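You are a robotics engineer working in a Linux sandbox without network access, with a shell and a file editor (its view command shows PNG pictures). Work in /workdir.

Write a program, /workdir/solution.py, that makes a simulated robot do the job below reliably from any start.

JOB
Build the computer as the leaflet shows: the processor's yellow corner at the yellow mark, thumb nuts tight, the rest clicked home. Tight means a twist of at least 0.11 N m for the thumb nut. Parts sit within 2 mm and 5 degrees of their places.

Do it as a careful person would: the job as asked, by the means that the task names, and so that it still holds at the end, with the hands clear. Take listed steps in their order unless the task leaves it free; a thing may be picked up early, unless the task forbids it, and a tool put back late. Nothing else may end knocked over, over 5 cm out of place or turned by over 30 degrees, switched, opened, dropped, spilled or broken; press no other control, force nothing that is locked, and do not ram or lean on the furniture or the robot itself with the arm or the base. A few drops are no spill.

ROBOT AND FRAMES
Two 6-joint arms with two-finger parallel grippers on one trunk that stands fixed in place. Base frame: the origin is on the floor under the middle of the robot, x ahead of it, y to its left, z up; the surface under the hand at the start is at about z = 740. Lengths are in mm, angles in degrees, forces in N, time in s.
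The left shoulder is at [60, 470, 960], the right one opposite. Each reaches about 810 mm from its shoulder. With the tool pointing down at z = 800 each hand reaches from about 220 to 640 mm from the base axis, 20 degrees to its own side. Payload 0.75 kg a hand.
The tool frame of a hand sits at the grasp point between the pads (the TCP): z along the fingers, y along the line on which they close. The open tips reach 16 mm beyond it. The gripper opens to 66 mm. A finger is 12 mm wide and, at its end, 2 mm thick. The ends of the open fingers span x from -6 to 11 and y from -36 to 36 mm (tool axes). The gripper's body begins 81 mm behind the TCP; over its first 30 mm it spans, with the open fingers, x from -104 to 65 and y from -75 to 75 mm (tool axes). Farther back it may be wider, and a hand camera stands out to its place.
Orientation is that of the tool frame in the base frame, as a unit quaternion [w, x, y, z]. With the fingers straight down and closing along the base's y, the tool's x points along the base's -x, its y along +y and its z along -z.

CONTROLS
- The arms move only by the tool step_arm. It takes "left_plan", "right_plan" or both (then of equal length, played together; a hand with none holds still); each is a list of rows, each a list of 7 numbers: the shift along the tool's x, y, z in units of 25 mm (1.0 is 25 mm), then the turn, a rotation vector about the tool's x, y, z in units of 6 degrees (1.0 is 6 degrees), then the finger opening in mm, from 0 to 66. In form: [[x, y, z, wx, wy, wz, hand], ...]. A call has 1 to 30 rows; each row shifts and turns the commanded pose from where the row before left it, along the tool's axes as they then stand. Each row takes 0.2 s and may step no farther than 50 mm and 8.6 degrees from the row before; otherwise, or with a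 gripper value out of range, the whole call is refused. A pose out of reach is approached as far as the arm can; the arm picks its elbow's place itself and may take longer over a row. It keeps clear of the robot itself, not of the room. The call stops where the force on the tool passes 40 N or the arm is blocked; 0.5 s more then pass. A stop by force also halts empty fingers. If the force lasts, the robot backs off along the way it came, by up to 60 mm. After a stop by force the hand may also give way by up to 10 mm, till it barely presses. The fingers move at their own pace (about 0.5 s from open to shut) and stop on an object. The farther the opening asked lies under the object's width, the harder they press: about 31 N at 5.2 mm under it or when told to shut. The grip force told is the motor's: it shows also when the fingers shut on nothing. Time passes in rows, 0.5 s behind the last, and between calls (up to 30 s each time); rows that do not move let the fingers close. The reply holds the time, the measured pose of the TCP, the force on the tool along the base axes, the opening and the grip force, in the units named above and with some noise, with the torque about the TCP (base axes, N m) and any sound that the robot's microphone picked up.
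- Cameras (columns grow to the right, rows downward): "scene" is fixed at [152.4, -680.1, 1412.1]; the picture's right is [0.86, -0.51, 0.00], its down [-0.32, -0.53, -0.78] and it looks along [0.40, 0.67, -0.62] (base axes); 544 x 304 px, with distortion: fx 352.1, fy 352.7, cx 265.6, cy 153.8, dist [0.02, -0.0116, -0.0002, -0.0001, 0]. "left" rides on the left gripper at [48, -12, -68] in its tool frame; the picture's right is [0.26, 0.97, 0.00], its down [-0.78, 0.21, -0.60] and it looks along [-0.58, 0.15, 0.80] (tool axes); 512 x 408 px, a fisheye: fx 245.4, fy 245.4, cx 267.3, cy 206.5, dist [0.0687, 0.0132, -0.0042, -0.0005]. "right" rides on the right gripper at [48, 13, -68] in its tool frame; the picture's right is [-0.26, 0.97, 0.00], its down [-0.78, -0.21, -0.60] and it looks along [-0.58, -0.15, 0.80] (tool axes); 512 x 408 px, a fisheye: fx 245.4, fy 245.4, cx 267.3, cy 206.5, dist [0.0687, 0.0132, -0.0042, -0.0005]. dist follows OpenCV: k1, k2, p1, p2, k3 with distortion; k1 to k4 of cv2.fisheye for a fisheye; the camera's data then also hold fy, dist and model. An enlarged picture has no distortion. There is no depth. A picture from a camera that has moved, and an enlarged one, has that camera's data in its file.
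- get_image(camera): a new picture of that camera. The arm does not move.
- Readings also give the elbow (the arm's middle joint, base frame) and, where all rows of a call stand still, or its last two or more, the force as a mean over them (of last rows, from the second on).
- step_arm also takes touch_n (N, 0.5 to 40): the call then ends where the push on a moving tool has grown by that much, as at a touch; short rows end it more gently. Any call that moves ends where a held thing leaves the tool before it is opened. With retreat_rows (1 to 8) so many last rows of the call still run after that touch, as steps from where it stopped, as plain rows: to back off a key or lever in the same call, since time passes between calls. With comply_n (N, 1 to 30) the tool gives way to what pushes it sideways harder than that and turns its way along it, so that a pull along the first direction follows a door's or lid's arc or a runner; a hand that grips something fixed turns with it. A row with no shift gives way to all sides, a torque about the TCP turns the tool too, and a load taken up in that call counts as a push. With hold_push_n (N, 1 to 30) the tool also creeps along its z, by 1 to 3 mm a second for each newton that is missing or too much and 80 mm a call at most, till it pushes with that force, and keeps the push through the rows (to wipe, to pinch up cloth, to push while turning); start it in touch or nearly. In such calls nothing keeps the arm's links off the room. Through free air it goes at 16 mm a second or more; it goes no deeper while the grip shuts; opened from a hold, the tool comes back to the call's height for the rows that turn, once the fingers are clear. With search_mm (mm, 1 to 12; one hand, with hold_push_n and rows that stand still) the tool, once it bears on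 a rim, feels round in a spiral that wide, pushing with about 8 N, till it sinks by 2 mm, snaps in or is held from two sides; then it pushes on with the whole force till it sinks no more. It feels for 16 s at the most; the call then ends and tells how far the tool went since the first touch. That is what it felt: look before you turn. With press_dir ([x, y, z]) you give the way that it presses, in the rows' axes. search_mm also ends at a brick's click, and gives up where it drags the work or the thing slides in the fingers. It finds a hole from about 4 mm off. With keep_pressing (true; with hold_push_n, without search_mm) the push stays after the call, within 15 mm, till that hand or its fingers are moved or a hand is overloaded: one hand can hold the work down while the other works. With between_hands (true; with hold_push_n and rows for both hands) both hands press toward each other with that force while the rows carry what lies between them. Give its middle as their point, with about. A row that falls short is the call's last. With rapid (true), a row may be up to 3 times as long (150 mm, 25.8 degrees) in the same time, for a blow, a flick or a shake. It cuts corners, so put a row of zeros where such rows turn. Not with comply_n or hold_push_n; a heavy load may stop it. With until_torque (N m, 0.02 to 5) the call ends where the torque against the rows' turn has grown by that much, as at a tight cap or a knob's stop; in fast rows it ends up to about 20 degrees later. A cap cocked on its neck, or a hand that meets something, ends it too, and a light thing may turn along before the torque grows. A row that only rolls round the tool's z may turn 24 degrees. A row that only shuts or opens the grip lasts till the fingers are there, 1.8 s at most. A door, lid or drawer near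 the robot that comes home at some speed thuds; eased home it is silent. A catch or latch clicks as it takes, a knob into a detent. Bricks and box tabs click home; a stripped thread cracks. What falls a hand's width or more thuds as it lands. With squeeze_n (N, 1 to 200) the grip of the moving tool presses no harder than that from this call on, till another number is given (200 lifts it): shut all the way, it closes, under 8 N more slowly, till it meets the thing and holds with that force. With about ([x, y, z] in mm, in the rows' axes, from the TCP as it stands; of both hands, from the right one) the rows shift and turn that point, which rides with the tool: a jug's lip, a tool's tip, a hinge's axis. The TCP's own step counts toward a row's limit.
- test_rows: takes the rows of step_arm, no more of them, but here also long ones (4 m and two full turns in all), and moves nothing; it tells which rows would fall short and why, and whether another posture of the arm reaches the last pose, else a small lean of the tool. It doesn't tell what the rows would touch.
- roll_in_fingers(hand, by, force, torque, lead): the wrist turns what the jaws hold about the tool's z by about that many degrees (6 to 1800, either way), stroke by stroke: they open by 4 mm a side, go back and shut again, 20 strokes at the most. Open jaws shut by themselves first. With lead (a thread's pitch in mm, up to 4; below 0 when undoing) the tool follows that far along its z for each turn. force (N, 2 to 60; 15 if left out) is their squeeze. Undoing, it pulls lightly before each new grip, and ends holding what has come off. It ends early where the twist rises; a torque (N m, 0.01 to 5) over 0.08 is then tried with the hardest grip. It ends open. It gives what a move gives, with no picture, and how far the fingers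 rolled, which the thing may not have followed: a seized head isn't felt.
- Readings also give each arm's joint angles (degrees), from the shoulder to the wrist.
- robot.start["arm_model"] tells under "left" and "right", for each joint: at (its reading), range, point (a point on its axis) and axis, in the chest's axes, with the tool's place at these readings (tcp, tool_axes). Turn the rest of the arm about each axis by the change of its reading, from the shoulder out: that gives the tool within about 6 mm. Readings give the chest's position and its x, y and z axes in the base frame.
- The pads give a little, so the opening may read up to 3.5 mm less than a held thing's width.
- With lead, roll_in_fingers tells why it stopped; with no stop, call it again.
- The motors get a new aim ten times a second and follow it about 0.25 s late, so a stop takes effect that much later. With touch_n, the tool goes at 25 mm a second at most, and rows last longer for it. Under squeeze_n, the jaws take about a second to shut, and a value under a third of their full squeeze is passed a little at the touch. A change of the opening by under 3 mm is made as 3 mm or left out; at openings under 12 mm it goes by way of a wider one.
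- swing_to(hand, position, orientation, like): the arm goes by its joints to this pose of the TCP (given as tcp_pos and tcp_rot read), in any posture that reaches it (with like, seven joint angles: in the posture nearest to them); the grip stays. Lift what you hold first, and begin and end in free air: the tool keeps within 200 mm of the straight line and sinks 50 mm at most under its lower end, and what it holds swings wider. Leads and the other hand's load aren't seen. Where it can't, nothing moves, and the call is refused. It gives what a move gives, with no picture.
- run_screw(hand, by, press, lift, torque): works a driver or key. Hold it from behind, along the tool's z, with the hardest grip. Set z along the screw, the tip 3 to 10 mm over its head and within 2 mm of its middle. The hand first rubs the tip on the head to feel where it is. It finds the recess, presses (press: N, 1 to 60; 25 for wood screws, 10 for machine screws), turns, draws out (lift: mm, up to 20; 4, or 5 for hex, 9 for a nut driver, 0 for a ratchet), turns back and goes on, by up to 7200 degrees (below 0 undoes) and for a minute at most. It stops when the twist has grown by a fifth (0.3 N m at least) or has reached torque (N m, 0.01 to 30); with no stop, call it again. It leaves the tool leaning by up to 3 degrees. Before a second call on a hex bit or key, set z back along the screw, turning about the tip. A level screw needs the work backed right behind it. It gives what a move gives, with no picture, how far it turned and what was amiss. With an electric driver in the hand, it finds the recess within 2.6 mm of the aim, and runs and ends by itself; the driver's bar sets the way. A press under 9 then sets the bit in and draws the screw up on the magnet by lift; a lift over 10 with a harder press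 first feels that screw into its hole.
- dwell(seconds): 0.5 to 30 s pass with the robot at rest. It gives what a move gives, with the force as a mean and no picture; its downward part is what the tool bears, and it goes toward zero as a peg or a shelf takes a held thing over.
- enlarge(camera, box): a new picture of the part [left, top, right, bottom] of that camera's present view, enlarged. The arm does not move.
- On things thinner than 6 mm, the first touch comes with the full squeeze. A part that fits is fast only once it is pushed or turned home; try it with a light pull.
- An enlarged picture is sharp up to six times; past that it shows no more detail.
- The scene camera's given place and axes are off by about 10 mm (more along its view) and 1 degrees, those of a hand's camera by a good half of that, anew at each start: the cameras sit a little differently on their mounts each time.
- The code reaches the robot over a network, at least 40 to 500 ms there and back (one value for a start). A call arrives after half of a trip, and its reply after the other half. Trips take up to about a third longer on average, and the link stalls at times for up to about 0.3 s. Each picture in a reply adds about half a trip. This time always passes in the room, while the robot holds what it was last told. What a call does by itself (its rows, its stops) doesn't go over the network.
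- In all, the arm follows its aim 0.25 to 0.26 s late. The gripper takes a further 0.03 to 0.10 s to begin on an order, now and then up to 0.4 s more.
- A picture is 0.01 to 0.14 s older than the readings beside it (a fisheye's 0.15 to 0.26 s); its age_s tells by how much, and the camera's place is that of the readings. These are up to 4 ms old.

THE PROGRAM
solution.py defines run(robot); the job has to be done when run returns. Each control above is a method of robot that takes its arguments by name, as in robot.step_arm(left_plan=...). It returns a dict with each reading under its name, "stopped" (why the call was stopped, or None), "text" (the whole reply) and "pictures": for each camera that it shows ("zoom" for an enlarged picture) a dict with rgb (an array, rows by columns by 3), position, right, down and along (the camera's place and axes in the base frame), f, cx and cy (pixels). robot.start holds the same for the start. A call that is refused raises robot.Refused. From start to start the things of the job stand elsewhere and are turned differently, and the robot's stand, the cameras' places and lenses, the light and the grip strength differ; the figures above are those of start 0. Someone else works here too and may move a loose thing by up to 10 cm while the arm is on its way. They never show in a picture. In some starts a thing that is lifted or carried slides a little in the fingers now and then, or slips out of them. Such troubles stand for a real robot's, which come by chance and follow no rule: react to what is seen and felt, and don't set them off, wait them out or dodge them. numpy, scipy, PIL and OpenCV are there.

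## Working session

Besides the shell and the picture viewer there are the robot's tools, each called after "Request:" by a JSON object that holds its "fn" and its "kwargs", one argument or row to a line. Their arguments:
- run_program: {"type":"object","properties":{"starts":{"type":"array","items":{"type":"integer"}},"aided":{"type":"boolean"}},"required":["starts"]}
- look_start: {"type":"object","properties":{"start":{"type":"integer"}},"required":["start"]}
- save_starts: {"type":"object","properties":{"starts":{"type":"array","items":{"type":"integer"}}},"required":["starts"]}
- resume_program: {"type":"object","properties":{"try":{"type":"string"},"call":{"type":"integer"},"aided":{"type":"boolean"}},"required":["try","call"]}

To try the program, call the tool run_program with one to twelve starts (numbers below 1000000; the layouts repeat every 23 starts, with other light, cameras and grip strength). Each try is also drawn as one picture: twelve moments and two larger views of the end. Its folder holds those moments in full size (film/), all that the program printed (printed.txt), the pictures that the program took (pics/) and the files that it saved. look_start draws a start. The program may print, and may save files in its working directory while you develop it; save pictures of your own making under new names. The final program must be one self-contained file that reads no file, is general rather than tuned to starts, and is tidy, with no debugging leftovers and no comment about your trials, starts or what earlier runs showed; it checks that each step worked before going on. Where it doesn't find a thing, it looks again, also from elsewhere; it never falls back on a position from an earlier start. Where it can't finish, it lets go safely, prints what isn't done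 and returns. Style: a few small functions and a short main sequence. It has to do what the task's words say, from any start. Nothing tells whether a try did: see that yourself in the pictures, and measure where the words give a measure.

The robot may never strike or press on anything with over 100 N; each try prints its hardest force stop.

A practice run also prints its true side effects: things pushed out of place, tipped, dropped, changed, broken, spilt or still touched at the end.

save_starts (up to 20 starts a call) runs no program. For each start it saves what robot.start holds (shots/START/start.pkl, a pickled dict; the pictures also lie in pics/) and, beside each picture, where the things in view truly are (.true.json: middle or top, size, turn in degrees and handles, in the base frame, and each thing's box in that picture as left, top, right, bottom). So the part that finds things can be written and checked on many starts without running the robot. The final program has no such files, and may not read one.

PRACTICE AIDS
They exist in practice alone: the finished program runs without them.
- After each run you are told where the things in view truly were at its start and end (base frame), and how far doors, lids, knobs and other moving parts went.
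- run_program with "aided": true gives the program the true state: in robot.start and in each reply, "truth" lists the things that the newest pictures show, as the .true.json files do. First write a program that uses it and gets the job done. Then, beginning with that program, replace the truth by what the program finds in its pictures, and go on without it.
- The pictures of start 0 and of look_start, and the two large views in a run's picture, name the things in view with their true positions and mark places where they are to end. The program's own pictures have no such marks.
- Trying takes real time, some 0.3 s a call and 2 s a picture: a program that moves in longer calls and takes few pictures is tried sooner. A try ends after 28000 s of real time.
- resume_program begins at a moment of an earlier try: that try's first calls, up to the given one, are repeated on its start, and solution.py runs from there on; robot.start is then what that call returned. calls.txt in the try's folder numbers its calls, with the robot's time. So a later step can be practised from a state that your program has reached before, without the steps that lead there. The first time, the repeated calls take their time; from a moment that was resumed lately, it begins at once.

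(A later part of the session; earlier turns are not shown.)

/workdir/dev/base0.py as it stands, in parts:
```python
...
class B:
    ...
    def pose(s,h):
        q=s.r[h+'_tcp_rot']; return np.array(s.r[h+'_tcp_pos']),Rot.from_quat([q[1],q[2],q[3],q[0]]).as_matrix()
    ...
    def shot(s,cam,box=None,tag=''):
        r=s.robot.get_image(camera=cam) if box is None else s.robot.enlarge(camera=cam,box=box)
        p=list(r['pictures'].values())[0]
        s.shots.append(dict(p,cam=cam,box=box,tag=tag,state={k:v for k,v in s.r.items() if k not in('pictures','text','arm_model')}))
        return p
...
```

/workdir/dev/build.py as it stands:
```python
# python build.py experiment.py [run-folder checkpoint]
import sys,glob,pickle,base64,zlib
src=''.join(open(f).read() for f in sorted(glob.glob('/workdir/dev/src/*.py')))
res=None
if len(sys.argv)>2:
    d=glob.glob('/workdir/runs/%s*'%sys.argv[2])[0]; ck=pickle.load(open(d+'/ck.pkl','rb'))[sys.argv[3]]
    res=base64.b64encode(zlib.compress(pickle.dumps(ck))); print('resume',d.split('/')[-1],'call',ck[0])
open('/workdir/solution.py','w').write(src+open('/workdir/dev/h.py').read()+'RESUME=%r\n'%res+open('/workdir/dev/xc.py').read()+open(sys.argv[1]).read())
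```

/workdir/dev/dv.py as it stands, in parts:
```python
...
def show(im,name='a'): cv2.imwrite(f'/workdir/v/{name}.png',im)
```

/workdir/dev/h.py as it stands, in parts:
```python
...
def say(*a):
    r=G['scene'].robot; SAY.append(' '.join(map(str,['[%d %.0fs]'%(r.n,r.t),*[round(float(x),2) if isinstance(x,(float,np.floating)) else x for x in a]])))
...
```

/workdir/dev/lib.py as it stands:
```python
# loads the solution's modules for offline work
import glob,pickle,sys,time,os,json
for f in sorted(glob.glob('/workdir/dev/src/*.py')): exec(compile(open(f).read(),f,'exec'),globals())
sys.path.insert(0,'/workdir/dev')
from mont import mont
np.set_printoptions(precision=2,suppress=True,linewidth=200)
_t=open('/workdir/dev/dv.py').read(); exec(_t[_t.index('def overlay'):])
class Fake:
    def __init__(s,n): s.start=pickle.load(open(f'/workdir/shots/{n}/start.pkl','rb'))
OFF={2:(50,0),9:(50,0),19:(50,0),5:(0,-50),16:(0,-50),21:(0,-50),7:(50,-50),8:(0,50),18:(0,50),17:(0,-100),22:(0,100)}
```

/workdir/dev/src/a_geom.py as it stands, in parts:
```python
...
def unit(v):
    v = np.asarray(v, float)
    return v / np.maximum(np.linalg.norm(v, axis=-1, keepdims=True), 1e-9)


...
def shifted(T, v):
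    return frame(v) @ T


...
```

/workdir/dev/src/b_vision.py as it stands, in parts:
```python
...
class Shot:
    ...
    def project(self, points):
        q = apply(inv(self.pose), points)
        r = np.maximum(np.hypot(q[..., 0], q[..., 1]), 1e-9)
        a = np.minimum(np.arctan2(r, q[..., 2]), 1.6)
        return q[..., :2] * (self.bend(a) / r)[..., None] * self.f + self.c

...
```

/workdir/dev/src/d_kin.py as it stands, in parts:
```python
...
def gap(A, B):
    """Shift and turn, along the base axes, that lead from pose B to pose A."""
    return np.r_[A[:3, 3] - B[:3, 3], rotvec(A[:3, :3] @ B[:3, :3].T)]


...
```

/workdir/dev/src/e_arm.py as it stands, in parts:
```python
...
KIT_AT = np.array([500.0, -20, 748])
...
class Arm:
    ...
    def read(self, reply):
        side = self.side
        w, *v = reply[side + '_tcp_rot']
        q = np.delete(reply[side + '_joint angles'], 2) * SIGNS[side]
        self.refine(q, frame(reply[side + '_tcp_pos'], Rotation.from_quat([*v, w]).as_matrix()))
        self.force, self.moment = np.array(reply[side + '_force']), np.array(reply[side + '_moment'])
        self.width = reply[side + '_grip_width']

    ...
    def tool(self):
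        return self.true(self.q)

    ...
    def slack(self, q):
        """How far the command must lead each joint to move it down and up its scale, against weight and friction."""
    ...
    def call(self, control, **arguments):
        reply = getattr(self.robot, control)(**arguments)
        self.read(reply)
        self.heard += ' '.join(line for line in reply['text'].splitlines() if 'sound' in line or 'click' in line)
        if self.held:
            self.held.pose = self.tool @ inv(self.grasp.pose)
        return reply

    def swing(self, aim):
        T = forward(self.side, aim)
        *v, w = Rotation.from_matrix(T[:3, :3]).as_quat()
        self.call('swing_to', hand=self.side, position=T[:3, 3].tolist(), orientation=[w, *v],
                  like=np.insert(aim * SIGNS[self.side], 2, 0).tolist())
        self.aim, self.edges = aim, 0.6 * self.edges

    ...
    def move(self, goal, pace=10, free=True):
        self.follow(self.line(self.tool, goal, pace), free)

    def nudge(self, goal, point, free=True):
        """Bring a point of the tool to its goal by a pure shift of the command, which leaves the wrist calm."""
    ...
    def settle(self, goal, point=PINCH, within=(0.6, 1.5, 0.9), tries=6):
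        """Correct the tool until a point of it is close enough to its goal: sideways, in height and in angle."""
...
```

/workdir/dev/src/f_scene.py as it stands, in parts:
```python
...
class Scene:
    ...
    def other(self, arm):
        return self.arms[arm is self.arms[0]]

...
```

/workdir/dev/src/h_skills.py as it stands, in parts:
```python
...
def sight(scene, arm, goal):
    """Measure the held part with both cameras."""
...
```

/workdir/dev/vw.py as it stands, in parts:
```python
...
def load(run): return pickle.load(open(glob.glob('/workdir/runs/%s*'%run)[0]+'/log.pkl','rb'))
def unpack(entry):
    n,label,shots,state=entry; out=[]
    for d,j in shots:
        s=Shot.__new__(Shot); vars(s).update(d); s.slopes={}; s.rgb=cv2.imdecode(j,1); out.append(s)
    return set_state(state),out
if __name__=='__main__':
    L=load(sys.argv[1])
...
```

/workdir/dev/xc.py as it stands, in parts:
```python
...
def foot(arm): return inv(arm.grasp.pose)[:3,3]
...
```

```bash
cd /workdir; cat runs/026*/say.txt | cut -c1-200
```

```text
[136 202s] released 0.81 [-44.7  -49.34  24.96  -2.08   0.64  -3.41]
[136 202s] strokes right 182 0.0
[148 229s] 175 [-1.16  0.55  1.49] [-1.05  0.33  1.26] [-0.08 -0.03  0.05] [ 3.8  1.8 -0.9] 16.5 [(794.0, 101.0, 0)]
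[151 243s] 350 [0.61 0.64 0.11] [-0.9   0.07  0.29] [-0.02  0.01  0.04] [ 3.8  2.7 -0.4] 16.2 [(794.0, -73.0, 0)]
[160 262s] 525 [-0.13  1.25  0.69] [-0.31 -0.08  0.3 ] [-0.03 -0.05  0.02] [2.4 2.  0.6] 16.2 [(793.0, 112.0, 0)]
[163 276s] 700 [ 0.2  -0.26  0.59] [-0.58  0.04  0.91] [-0.11  0.07  0.05] [2.8 2.6 1.7] 16.2 [(793.0, -66.0, 0)]
[166 290s] 875 [-0.99  0.45  0.73] [0.28 0.19 1.31] [-0.04  0.02  0.06] [1.  2.7 0.7] 16.5 [(792.0, 119.0, 0)]
[169 303s] 1050 [-1.09  1.19  0.94] [0.52 0.37 1.43] [-0.09  0.07  0.04] [3.3 3.1 0.9] 16.5 [(792.0, -53.0, 0)]
[172 317s] 1225 [-1.33  1.18  0.54] [0.29 0.54 1.09] [-0.1   0.11  0.06] [1.6 1.2 1.3] 16.2 [(792.0, 137.0, 0)]
[175 331s] 1400 [-1.72  1.25 -0.11] [0.19 0.77 0.16] [-0.04  0.07  0.05] [-0.6  0.5  1.4] 16.2 [(791.0, -38.0, 0)]
[178 345s] 1575 [-1.59  1.05  0.68] [1.24 0.66 0.98] [0.2  0.02 0.04] [-0.7 -0.4  0.3] 16.2 [(791.0, 146.0, 0)]
[181 358s] 1750 [-0.74  1.    0.53] [0.72 0.86 0.99] [-0.07  0.01  0.06] [ 0.6  0.9 -0.5] 16.5 [(790.0, -29.0, 0)]
[184 372s] 1925 [-1.68  1.31  0.61] [0.87 0.84 1.2 ] [-0.08 -0.01  0.04] [ 0.3 -0.3 -0.3] 16.5 [(790.0, 158.0, 0)]
[187 386s] 2100 [-1.15  0.39  1.23] [0.88 0.82 1.88] [0.01 0.08 0.04] [-0.1 -0.4  0.7] 16.2 [(790.0, -13.0, 0)]
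[190 400s] 2275 [-0.52 -0.02  0.65] [-1.44  0.42  1.8 ] [0.22 0.04 0.25] [2.5 0.2 0.3] 16.2 [(789.0, -153.0, 0)]
[193 414s] 2450 [ 0.05 -0.5   1.18] [-1.18  0.48  2.93] [ 0.01 -0.1   0.25] [ 4.1  2.7 -0.2] 16.2 [(789.0, -156.0, 0)]
[196 428s] 2625 [ 0.48 -0.71  0.92] [-0.9   0.5   2.92] [-0.06  0.01  0.2 ] [3.8 1.3 0.6] 16.2 [(789.0, -158.0, 0)]
[199 441s] 2800 [1.39 0.21 1.  ] [-0.99  0.35  3.32] [ 0.04 -0.05  0.2 ] [1.7 0.5 0.4] 16.2 [(789.0, -159.0, 0)]
[202 455s] 2975 [ 1.64  0.17 -0.52] [-1.7   0.37  2.71] [ 0.07 -0.09  0.09] [ 3.1  2.1 -0.7] 16.2 [(789.0, -161.0, 0)]
[205 460s] checkpoint nut1
[205 460s] thumb nut left 0.55 [ -7.17   1.92  44.59 168.77 -22.22  45.22] 30.0 0
[209 468s] pick look 0.53 [-119.95  135.57   -0.98    0.76    0.73   -0.08]
[212 472s] pick look 0.51 [-120.56  135.95   -1.18    0.91    0.86   -0.08]
[217 478s] at grasp True [ 0.07 -0.31  0.13 -0.15  0.33  0.45]
[218 480s] gripped 16.2 [ 0.12 -0.59  0.05 -0.2   0.41  0.34] [-1.1  1.2  2. ]
[221 482s] lifted True 16.2 [ 3.24 -0.57  1.88  0.44 -2.78 -3.63] [-118.43  135.     24.67    1.45   -1.7    -4.01] [-0.4  0.3 -2. ]
[233 500s] sight True True [ 3.07 -0.2  21.8   1.06  1.33 -0.26] [ 2.95 -0.11 22.83  0.91  0.78 -6.03]
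[236 508s]  settled True [ 0.19 -0.19 -0.41 -0.12  0.1  -0.22]
[240 508s] sight True True [ 0.12 -1.24 10.1   0.09  0.37 -0.37] [ 0.66 -1.13 13.81 -0.72 -0.04 -3.99]
[243 514s]  settled True [-0.01 -0.25 -0.38  0.48  0.38  0.16]
[244 515s] checkpoint nut2 over
[245 516s]   lower [ 0.61 -1.89 10.29] [ 1.4 -1.8  0.2]
[246 517s]   lower [ 0.36 -0.47  9.06] [ 1.6 -1.8  0.4]
[247 518s]   lower [ 0.6  -0.32  7.41] [ 0.4 -2.1  4.5]
[248 519s]   lower [ 0.9  -0.3   7.38] [ 1.2 -1.5  5.3]
[249 520s]   lower [ 1.1  -0.32  7.37] [ 0.9 -2.3  4.5]
[250 521s]   lower [ 1.9  -0.13  7.2 ] [ 0.8 -0.8  7.8]
[254 521s] sight True True [ 0.35 -1.79  5.16  0.63  1.56 -0.63] [ 0.77 -2.3   7.79 -0.6   0.95  0.33]
[259 529s] released 0.03 [137.64 128.41  28.59  -0.63   0.61   0.32]
[260 532s] checkpoint nut2 on
[260 532s] strokes left 84 35.0
[270 553s] 77 [-0.11  0.04 -0.44] [0.15 1.03 1.14] [-0.02 -0.01  0.02] [-2.8  1.8  1. ] 0.0 []
[273 562s] 154 [-0.41 -0.28 -0.22] [-0.69 -0.02  0.18] [0.03 0.   0.03] [-4.   2.6  0.1] 0.0 []
[276 572s] 231 [0.39 0.3  0.17] [-1.12  0.32  0.31] [0.03 0.01 0.04] [-3.9  2.1  0.9] 0.0 []
[281 583s] 308 [-0.37  1.43 -0.72] [-0.51  0.1  -0.08] [-0.01 -0.01  0.03] [-4.   1.6  1. ] 0.0 []
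[284 593s] 385 [ 0.18  0.88 -0.18] [-0.76  0.45  0.18] [-0.01 -0.01  0.03] [-3.8  1.2  0.8] 0.0 []
[287 602s] 462 [-0.63  0.41 -0.57] [-0.11  0.55  0.88] [ 0.01 -0.01  0.  ] [-3.6  1.5  1.4] 0.0 []
[290 612s] 539 [0.4  0.47 0.13] [-0.05 -0.31 -0.2 ] [ 0.01 -0.01  0.  ] [-3.8  2.3  0. ] 0.0 []
[293 621s] 616 [ 0.1  -0.73 -0.8 ] [ 0.33 -0.54  0.43] [-0.02 -0.01  0.04] [-4.4  2.6  0. ] 0.0 []
[296 631s] 693 [ 0.4  -0.13  0.52] [ 0.11 -0.62 -0.04] [ 0.02 -0.06  0.04] [-4.1  2.   0.9] 0.0 []
[299 640s] 770 [ 0.4  -0.07 -0.37] [-0.6  -0.31  0.29] [0.   0.   0.03] [-3.5  1.8  0.9] 0.0 []
[302 650s] 847 [-0.68 -0.68 -0.52] [-0.36 -1.06  0.11] [ 0.03 -0.02  0.02] [-4.   2.4  1. ] 0.0 []
[305 660s] 924 [ 0.1   0.05 -0.69] [-0.04 -0.73 -0.76] [0.   0.01 0.  ] [-4.9  1.5  1.1] 0.0 []
[308 669s] 1001 [-0.77  0.14 -0.38] [ 0.61 -0.68 -0.57] [-0.01 -0.03  0.04] [-3.4  1.5 -0.6] 0.0 []
[311 679s] 1078 [ 0.46 -0.63 -0.24] [-0.75 -0.75 -0.69] [-0.02 -0.02  0.05] [-5.   1.   0.4] 0.0 []
[314 688s] 1155 [-0.15 -0.69 -1.02] [ 0.01 -1.07 -0.39] [ 0.01 -0.03  0.02] [-4.3  1.4  1.1] 0.0 []
[317 698s] 1232 [ 0.89 -0.86  0.17] [-0.29  0.13 -0.36] [-0.01  0.01  0.  ] [-4.1  1.   2. ] 0.0 []
[320 708s] 1309 [ 0.79 -0.22 -0.05] [ 1.3  -0.46  2.77] [-0.02 -0.01  0.03] [-4.3  1.6  1.4] 0.0 []
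[323 717s] 1386 [ 1.18 -0.83  2.62] [1.76 0.3  2.08] [-0.03 -0.03  0.03] [-3.6  1.   0.5] 0.0 []
[326 727s] 1463 [ 1.53 -0.35  2.49] [ 0.95 -0.81  2.82] [-0.02 -0.02  0.03] [-4.5  2.1  0.5] 0.0 []
[329 736s] 1540 [ 1.77 -1.02  3.17] [1.11 0.18 2.84] [0.   0.03 0.01] [-3.4  1.2  0.3] 0.0 []
[332 746s] 1617 [ 1.94 -0.61  2.81] [ 1.81 -0.59  2.98] [-0.01 -0.05  0.02] [-3.7  0.7  0.1] 0.0 []
[335 756s] 1694 [ 1.92 -1.42  2.74] [2.04 0.21 2.78] [ 0.03 -0.01  0.02] [-3.7  1.1  1.2] 0.0 []
[338 765s] 1771 [ 1.81 -1.52  1.89] [ 1.91 -0.19  2.33] [0.01 0.04 0.05] [-4.5  1.7  0.8] 0.0 []
[341 775s] 1848 [ 1.82 -1.01  1.81] [ 2.1  -0.37  2.07] [ 0.01 -0.01  0.02] [-4.4  1.3  0.8] 0.0 []
[344 784s] 1925 [ 1.67 -1.7   1.53] [ 1.93 -0.29  2.38] [ 0.02 -0.05  0.06] [-3.8  1.9  1.3] 0.0 []
[347 794s] 2002 [ 1.32 -1.46  1.46] [1.14 0.03 1.73] [-0.02 -0.01  0.03] [-4.9  1.7  0.9] 0.0 []
[350 803s] 2079 [ 1.2  -1.    1.59] [ 0.99 -0.2   0.26] [ 0.   -0.04  0.  ] [-3.8  0.7 -0.2] 0.0 []
[353 813s] 2156 [ 1.04 -0.16  0.95] [-0.32 -0.69 -0.49] [ 0.01 -0.04  0.04] [-5.   2.5  0.6] 0.0 []
[356 822s] 2233 [ 0.15 -0.65 -0.4 ] [ 0.4  -0.61  1.31] [-0.01 -0.01  0.04] [-4.4  1.8  0.7] 0.0 []
[359 832s] 2310 [1.21 0.54 0.97] [ 0.55 -0.15  1.12] [0.02 0.   0.04] [-4.1  1.5  0.3] 0.0 []
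[362 841s] 2387 [ 0.94 -1.07  0.97] [ 0.56 -1.36  1.12] [-0.03 -0.04 -0.02] [-4.3  1.1  0.4] 0.0 []
[365 850s] 2464 [ 0.97 -1.18  0.47] [ 0.33 -1.08  1.22] [ 0.02 -0.03  0.02] [-5.1  1.7  0.1] 0.0 []
[368 860s] 2541 [ 1.06 -1.01  0.54] [-0.06 -1.12  1.41] [-0.02 -0.04  0.07] [-4.1  1.   0.9] 0.0 []
[371 870s] 2618 [ 0.81 -1.43  0.05] [ 0.23 -1.47  1.14] [ 0.   -0.03  0.  ] [-4.1  1.5  0.2] 0.0 []
[374 879s] 2695 [ 0.17 -0.09  0.45] [-0.06 -1.3   0.4 ] [0.   0.01 0.02] [-4.   1.3  0.4] 0.0 []
[377 889s] 2772 [ 0.74 -0.93  0.69] [ 0.4  -0.51  0.81] [-0.02  0.01  0.06] [-3.7  1.3 -0.5] 0.0 []
[380 898s] 2849 [ 0.98 -1.22  0.76] [ 0.05 -1.52  1.28] [-0.03  0.   -0.04] [-4.2  1.5  0.1] 0.0 []
[383 908s] 2926 [1.61 0.29 0.23] [ 0.02 -1.16  1.51] [-0.01 -0.02  0.06] [-3.4  1.8  1.4] 0.0 []
[386 913s] checkpoint nut2
[386 913s] end
```

```bash
cd /workdir/dev; python vw.py 026; python vw.py 026 '[8,9,10,11]' 2 1.3 z
```

```text
0:#136 rel; 1:#141 screw; 2:#209 pick; 3:#212 pick; 4:#214 down; 5:#221 held 0.58; 6:#226 post; 7:#231 held 0.61; 8:#233 watch 0.80; 9:#238 held 0.61; 10:#240 watch 0.83; 11:#252 held 0.58; 12:#254 watch 0.81; 13:#259 rel; 14:#266 screw
```

View /workdir/v/a.png

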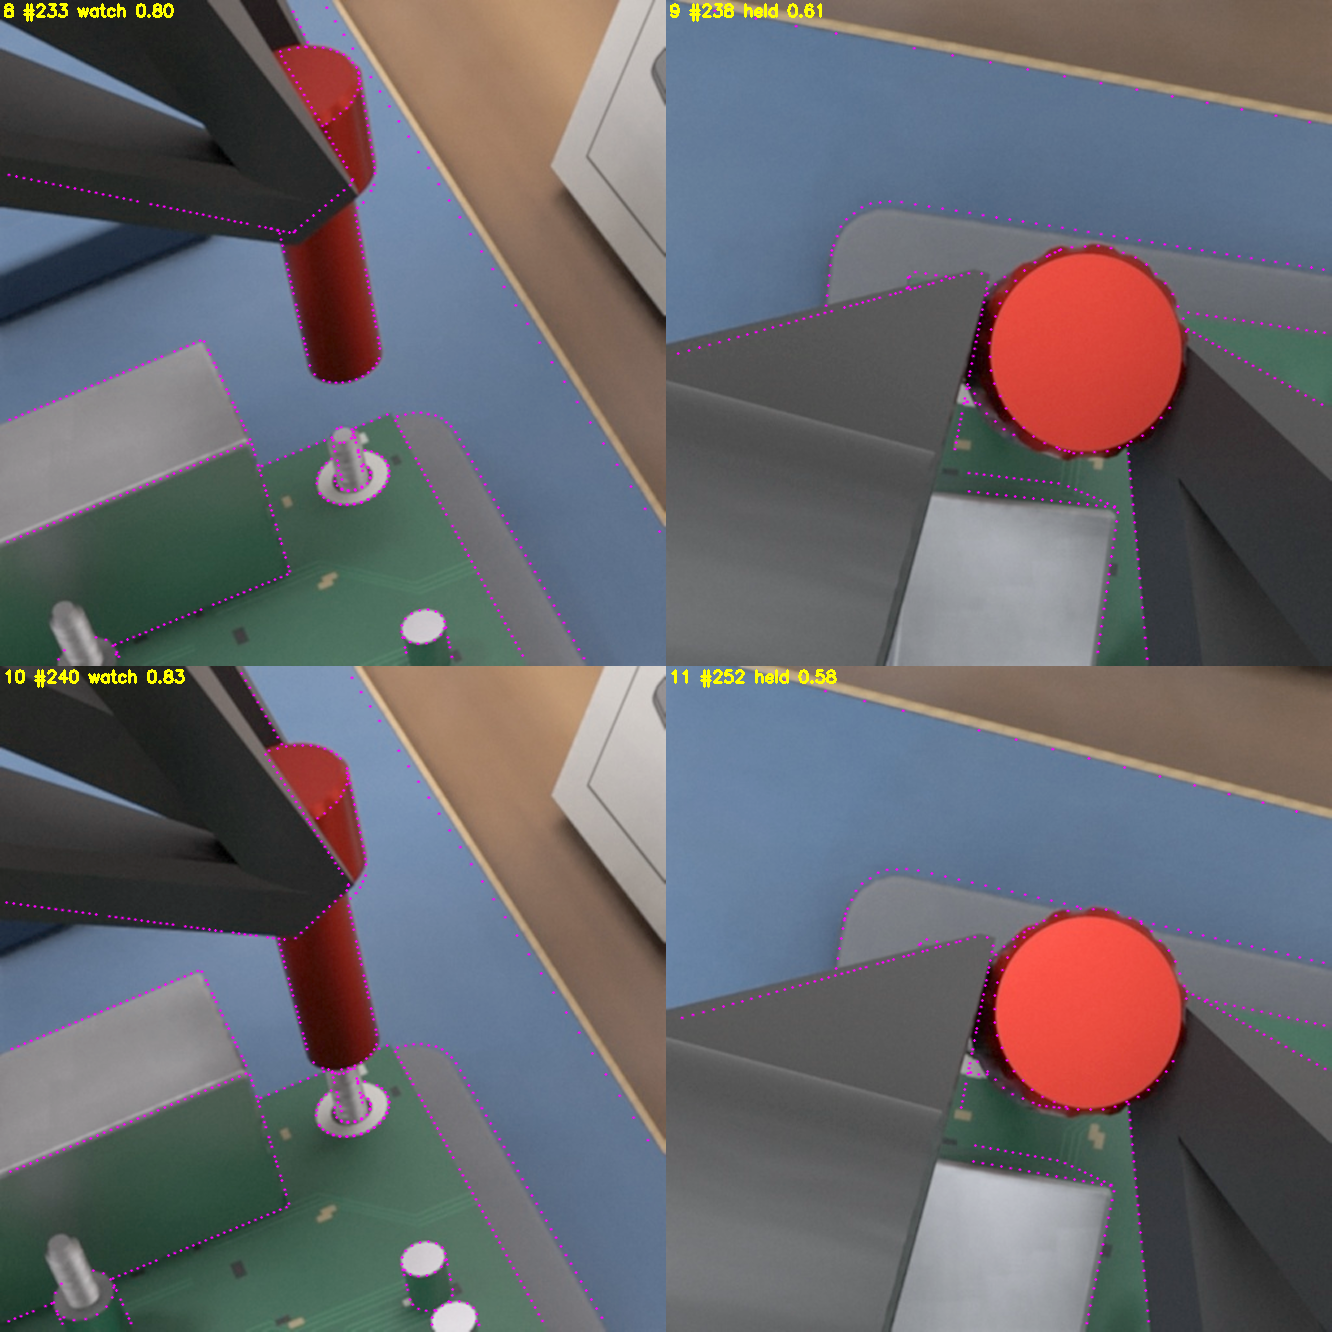

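```bash
cd /workdir/dev; cat >> xc.py <<'E'
def truth(scene,arm,name,near=None):
    g=scene.robot.get_image(camera=arm.side)
    say('truth',[(np.array(t['centre'])-KIT_AT,t['yaw'],t['tilt']) for t in g.get('truth',()) if name in t['name'] and (near is None or np.hypot(*(np.array(t['centre'])-KIT_AT-near)[:2])<40)])
def feel(arm,push,search,rows=3,**k):
    d=arm.tool[:3,:3].T@-Z
    if search: k['search_mm']=search
    r=arm.call('step_arm',**{arm.side+'_plan':[[0,0,0,0,0,0,arm.opening]]*rows},hold_push_n=push,press_dir=d.tolist(),**k)
    return r
E
cat > x3.py <<'E'
def experiment(scene):
    arm=scene.arms[0]; part=arm.held; end=scene.end
    for k in range(3):
        arm.nudge(shifted(end,(10-2*k)*Z+[0,-1.5,0])@arm.grasp.pose,foot(arm),free=False); say(gap(part.pose,end),arm.force)
    feel(arm,10,4); say(gap(part.pose,end),arm.force)
    sight(scene,arm,end); truth(scene,scene.other(arm),'nut',end[:3,3])
    for off in ([3,0,0],[0,3,0],[-2,-2,0]):
        arm.swing(arm.q+arm.slack(arm.q).mean(0))
        arm.move(shifted(end,16*Z)@arm.grasp.pose,4)
        sight(scene,arm,end)
        arm.settle(shifted(end,11*Z+off)@arm.grasp.pose,foot(arm)); say('from',gap(part.pose,end))
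        feel(arm,10,5); say(gap(part.pose,end),arm.force)
        sight(scene,arm,end); truth(scene,scene.other(arm),'nut',end[:3,3])
E
python build.py x3.py 026 'nut2 over'; grep -n "dwell" ../runs/026*/calls.txt
```

```text
resume 026_start29 call 244
19:19 49.7 s dwell
74:74 118.5 s dwell
118:118 184.6 s dwell
131:131 196.8 s dwell
205:205 459.9 s dwell
244:244 515.0 s dwell
260:260 531.6 s dwell
386:386 913.4 s dwell
```

Request:
{"fn": "resume_program", "kwargs": {
  "try": "026_start29",
  "call": 244,
  "aided": true
}}

```text
start 29: the program ran to its end; ended at 608 s after 52 calls; force stops 0; side effects: pc nut0 is still touched; pc main is still touched; picture: runs/027_start29/film.png
truly, at the start (base frame, mm): green motherboard middle [550.0, 270.0, 775.0], turned -90.0 degrees; processor middle [385.0, 190.0, 760.0], turned -90.0 degrees; copper cooler middle [385.0, 310.0, 766.0], turned -90.0 degrees; thumb nut middle [380.0, 115.0, 769.0], turned -90.0 degrees; thumb nut middle [380.0, 63.0, 769.0], turned -90.0 degrees; thumb nut middle [380.0, 11.0, 769.0], turned -90.0 degrees; thumb nut middle [318.0, -50.0, 753.0], turned -169.0 degrees; cooler fan middle [380.0, -110.0, 755.0], turned -90.0 degrees; purple heat sink middle [365.0, -205.0, 755.0], turned -90.0 degrees; memory stick middle [590.0, -215.0, 768.0], turned -90.0 degrees; memory stick middle [590.0, -260.0, 768.0], turned -90.0 degrees; graphics card middle [480.0, -337.0, 787.0], turned -90.0 degrees; sound card middle [415.0, -341.0, 780.0], turned -90.0 degrees; teal drive middle [610.0, -320.0, 798.0], turned -90.0 degrees; teal drive middle [610.0, -380.0, 798.0], turned -90.0 degrees; green power button middle [360.0, -310.0, 761.0], turned -90.0 degrees
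truly, at the end (base frame, mm): green motherboard middle [538.0, 23.0, 781.0], turned -88.0 degrees; processor middle [385.0, 190.0, 760.0], turned -90.0 degrees; copper cooler middle [385.0, 310.0, 766.0], turned -90.0 degrees; thumb nut middle [624.0, 116.0, 794.0], turned -88.0 degrees; thumb nut middle [380.0, 63.0, 769.0], turned -90.0 degrees; thumb nut middle [452.0, -71.0, 789.0], turned -159.0 degrees; thumb nut middle [316.0, -48.0, 753.0], turned 137.0 degrees; cooler fan middle [380.0, -110.0, 755.0], turned -90.0 degrees; purple heat sink middle [365.0, -205.0, 755.0], turned -90.0 degrees; memory stick middle [590.0, -214.0, 768.0], turned -90.0 degrees; memory stick middle [590.0, -259.0, 768.0], turned -90.0 degrees; graphics card middle [480.0, -337.0, 787.0], turned -90.0 degrees; sound card middle [415.0, -340.0, 780.0], turned -90.0 degrees; teal drive middle [610.0, -319.0, 798.0], turned -90.0 degrees; teal drive middle [610.0, -379.0, 798.0], turned -90.0 degrees; green power button middle [360.0, -310.0, 761.0], turned -90.0 degrees
```

```bash
cd /workdir; cat runs/027*/say.txt | cut -c1-300
```

```text
[245 516s] [ 0.54 -1.44 10.03  0.32  0.21  0.02] [-1.8  1.2  0.6]
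[246 517s] [ 0.54 -1.9   7.74  0.22  0.1  -0.16] [ 1.4 -0.4  0. ]
[247 518s] [ 0.61 -2.04  7.71  0.17  0.08 -0.17] [ 0.1 -0.5  2.9]
   #248 step_arm: the left tool went since the first touch: [3.4, -1.5, -9.4] | stopped in row 3 (left hand): it sank and bears again, or is held from two sides; the commanded pose is now the measured one
[248 521s] [ 7.19 -4.39 -1.67 -0.07 -1.93 -0.29] [ 0.  -0.6  1.9]
[252 521s] sight True True [ 5.77 -6.26 -4.5   0.33  0.6  -0.66] [ 4.02 -5.45 -1.29  0.3   2.51  2.09]
[253 521s] truth [(array([139., 123.,  42.]), -76.0, 4)]
[259 528s] sight True True [-0.06 -3.14 14.08 -0.03  0.05  0.1 ] [-1.15 -3.44 17.52 -1.68  0.91  2.32]
[264 536s] from [ 2.64 -0.02 10.94 -0.14 -0.11  0.  ]
   #265 step_arm: the left tool went since the first touch: [5.9, -1.0, -4.1]
[265 555s] [15.69 -5.06 -5.77 -2.02 -2.93 -0.39] [-3.4  1.1  8.7]
[269 555s] sight True True [ 7.77 -6.65 -4.61 -1.25  9.56 -1.01] [ 9.32 -6.19 -1.12 -2.43  7.24  0.89]
[270 555s] truth [(array([146., 125.,  41.]), -80.0, 8)]
[276 562s] sight True True [-0.62 -1.44 13.55  0.29  1.52 -0.45] [-0.95 -1.02 15.97 -0.33  0.53  3.08]
[277 566s] from [ 0.02  3.3  10.97  0.04 -0.02  0.31]
   #278 step_arm: the left tool went since the first touch: [-0.1, -0.5, -6.2] | stopped in row 3 (left hand): it sank and bears again, or is held from two sides; the commanded pose is now the measured one
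[278 581s] [ 5.97  0.08  1.86 -1.14 -3.08  0.04] [-0.4  1.5  0.7]
[282 581s] sight True False [-1.43 -2.25  1.    3.31  9.48 -0.87] [-1.43 -2.25  1.    3.31  9.48 -0.87]
[283 581s] truth [(array([136., 130.,  47.]), -86.0, 7)]
[289 588s] sight True True [ 0.65 -1.6  17.82 -0.94 -1.34 -0.09] [-0.55 -0.72 21.9  -1.77 -2.78  1.85]
[290 593s] from [-2.35 -1.86 12.35 -0.12 -0.22 -0.02]
   #291 step_arm: the left tool went since the first touch: [-9.0, 6.2, -0.7]
[291 604s] [-7.71  3.41  4.91 -0.88 -2.31 -0.86] [ 8.3 -5.2  2.6]
[295 604s] sight True True [-7.53 -1.05 12.33  1.02  2.08 -1.66] [-5.52 -3.01  9.62 -0.35 -0.16 -4.08]
[296 604s] truth [(array([124., 136.,  46.]), -88.0, 0)]
[296 604s] end
```

```bash
cd /workdir/dev; cat > t22.py <<'E'
exec(open('vw.py').read().split("if __name__")[0])
def face(shot,origin,u,v,ur,vr,ppm,grid=5):
    a=np.arange(*ur,1/ppm); b=np.arange(*vr,1/ppm)[::-1]
    P=origin+a[None,:,None]*u+b[:,None,None]*v
    im=cv2.remap(shot.rgb[:,:,::-1].copy(),shot.project(P).astype(np.float32),None,cv2.INTER_CUBIC)
    im=(255*(im/255.)**.65).astype(np.uint8)
    for x in np.arange(np.ceil(ur[0]/grid)*grid,ur[1],grid):
        c=int(round((x-ur[0])*ppm)); im[::6,min(c,im.shape[1]-1)]=(0,255,255); cv2.putText(im,'%g'%x,(c-8,11),0,.38,(255,255,255),1,cv2.LINE_AA)
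    for y in np.arange(np.ceil(vr[0]/grid)*grid,vr[1],grid):
        r=len(b)-1-int(round((y-vr[0])*ppm)); im[r,::6]=(0,255,255); cv2.putText(im,'%g'%y,(0,r+4),0,.38,(255,255,255),1,cv2.LINE_AA)
    return im
def side(shot,origin,ur,vr,ppm,grid=5):
    d=origin-shot.pose[:3,3]; return face(shot,origin,unit(np.cross(d,Z)),Z,ur,vr,ppm,grid)
if __name__=='__main__':
    L=load('026'); ims=[]
    for i in (0,3,12,13):
        sc,sh=unpack(L[i]); p=sc.parts[5 if i==0 else 3].pose[:3,3]
        if i==13: p=np.array([135,130,20.])
        ims.append(side(sh[-1],p,(-15,15),(-14,54),12))
    show(np.hstack(ims))
E
python t22.py
```

```text
(no output)
```

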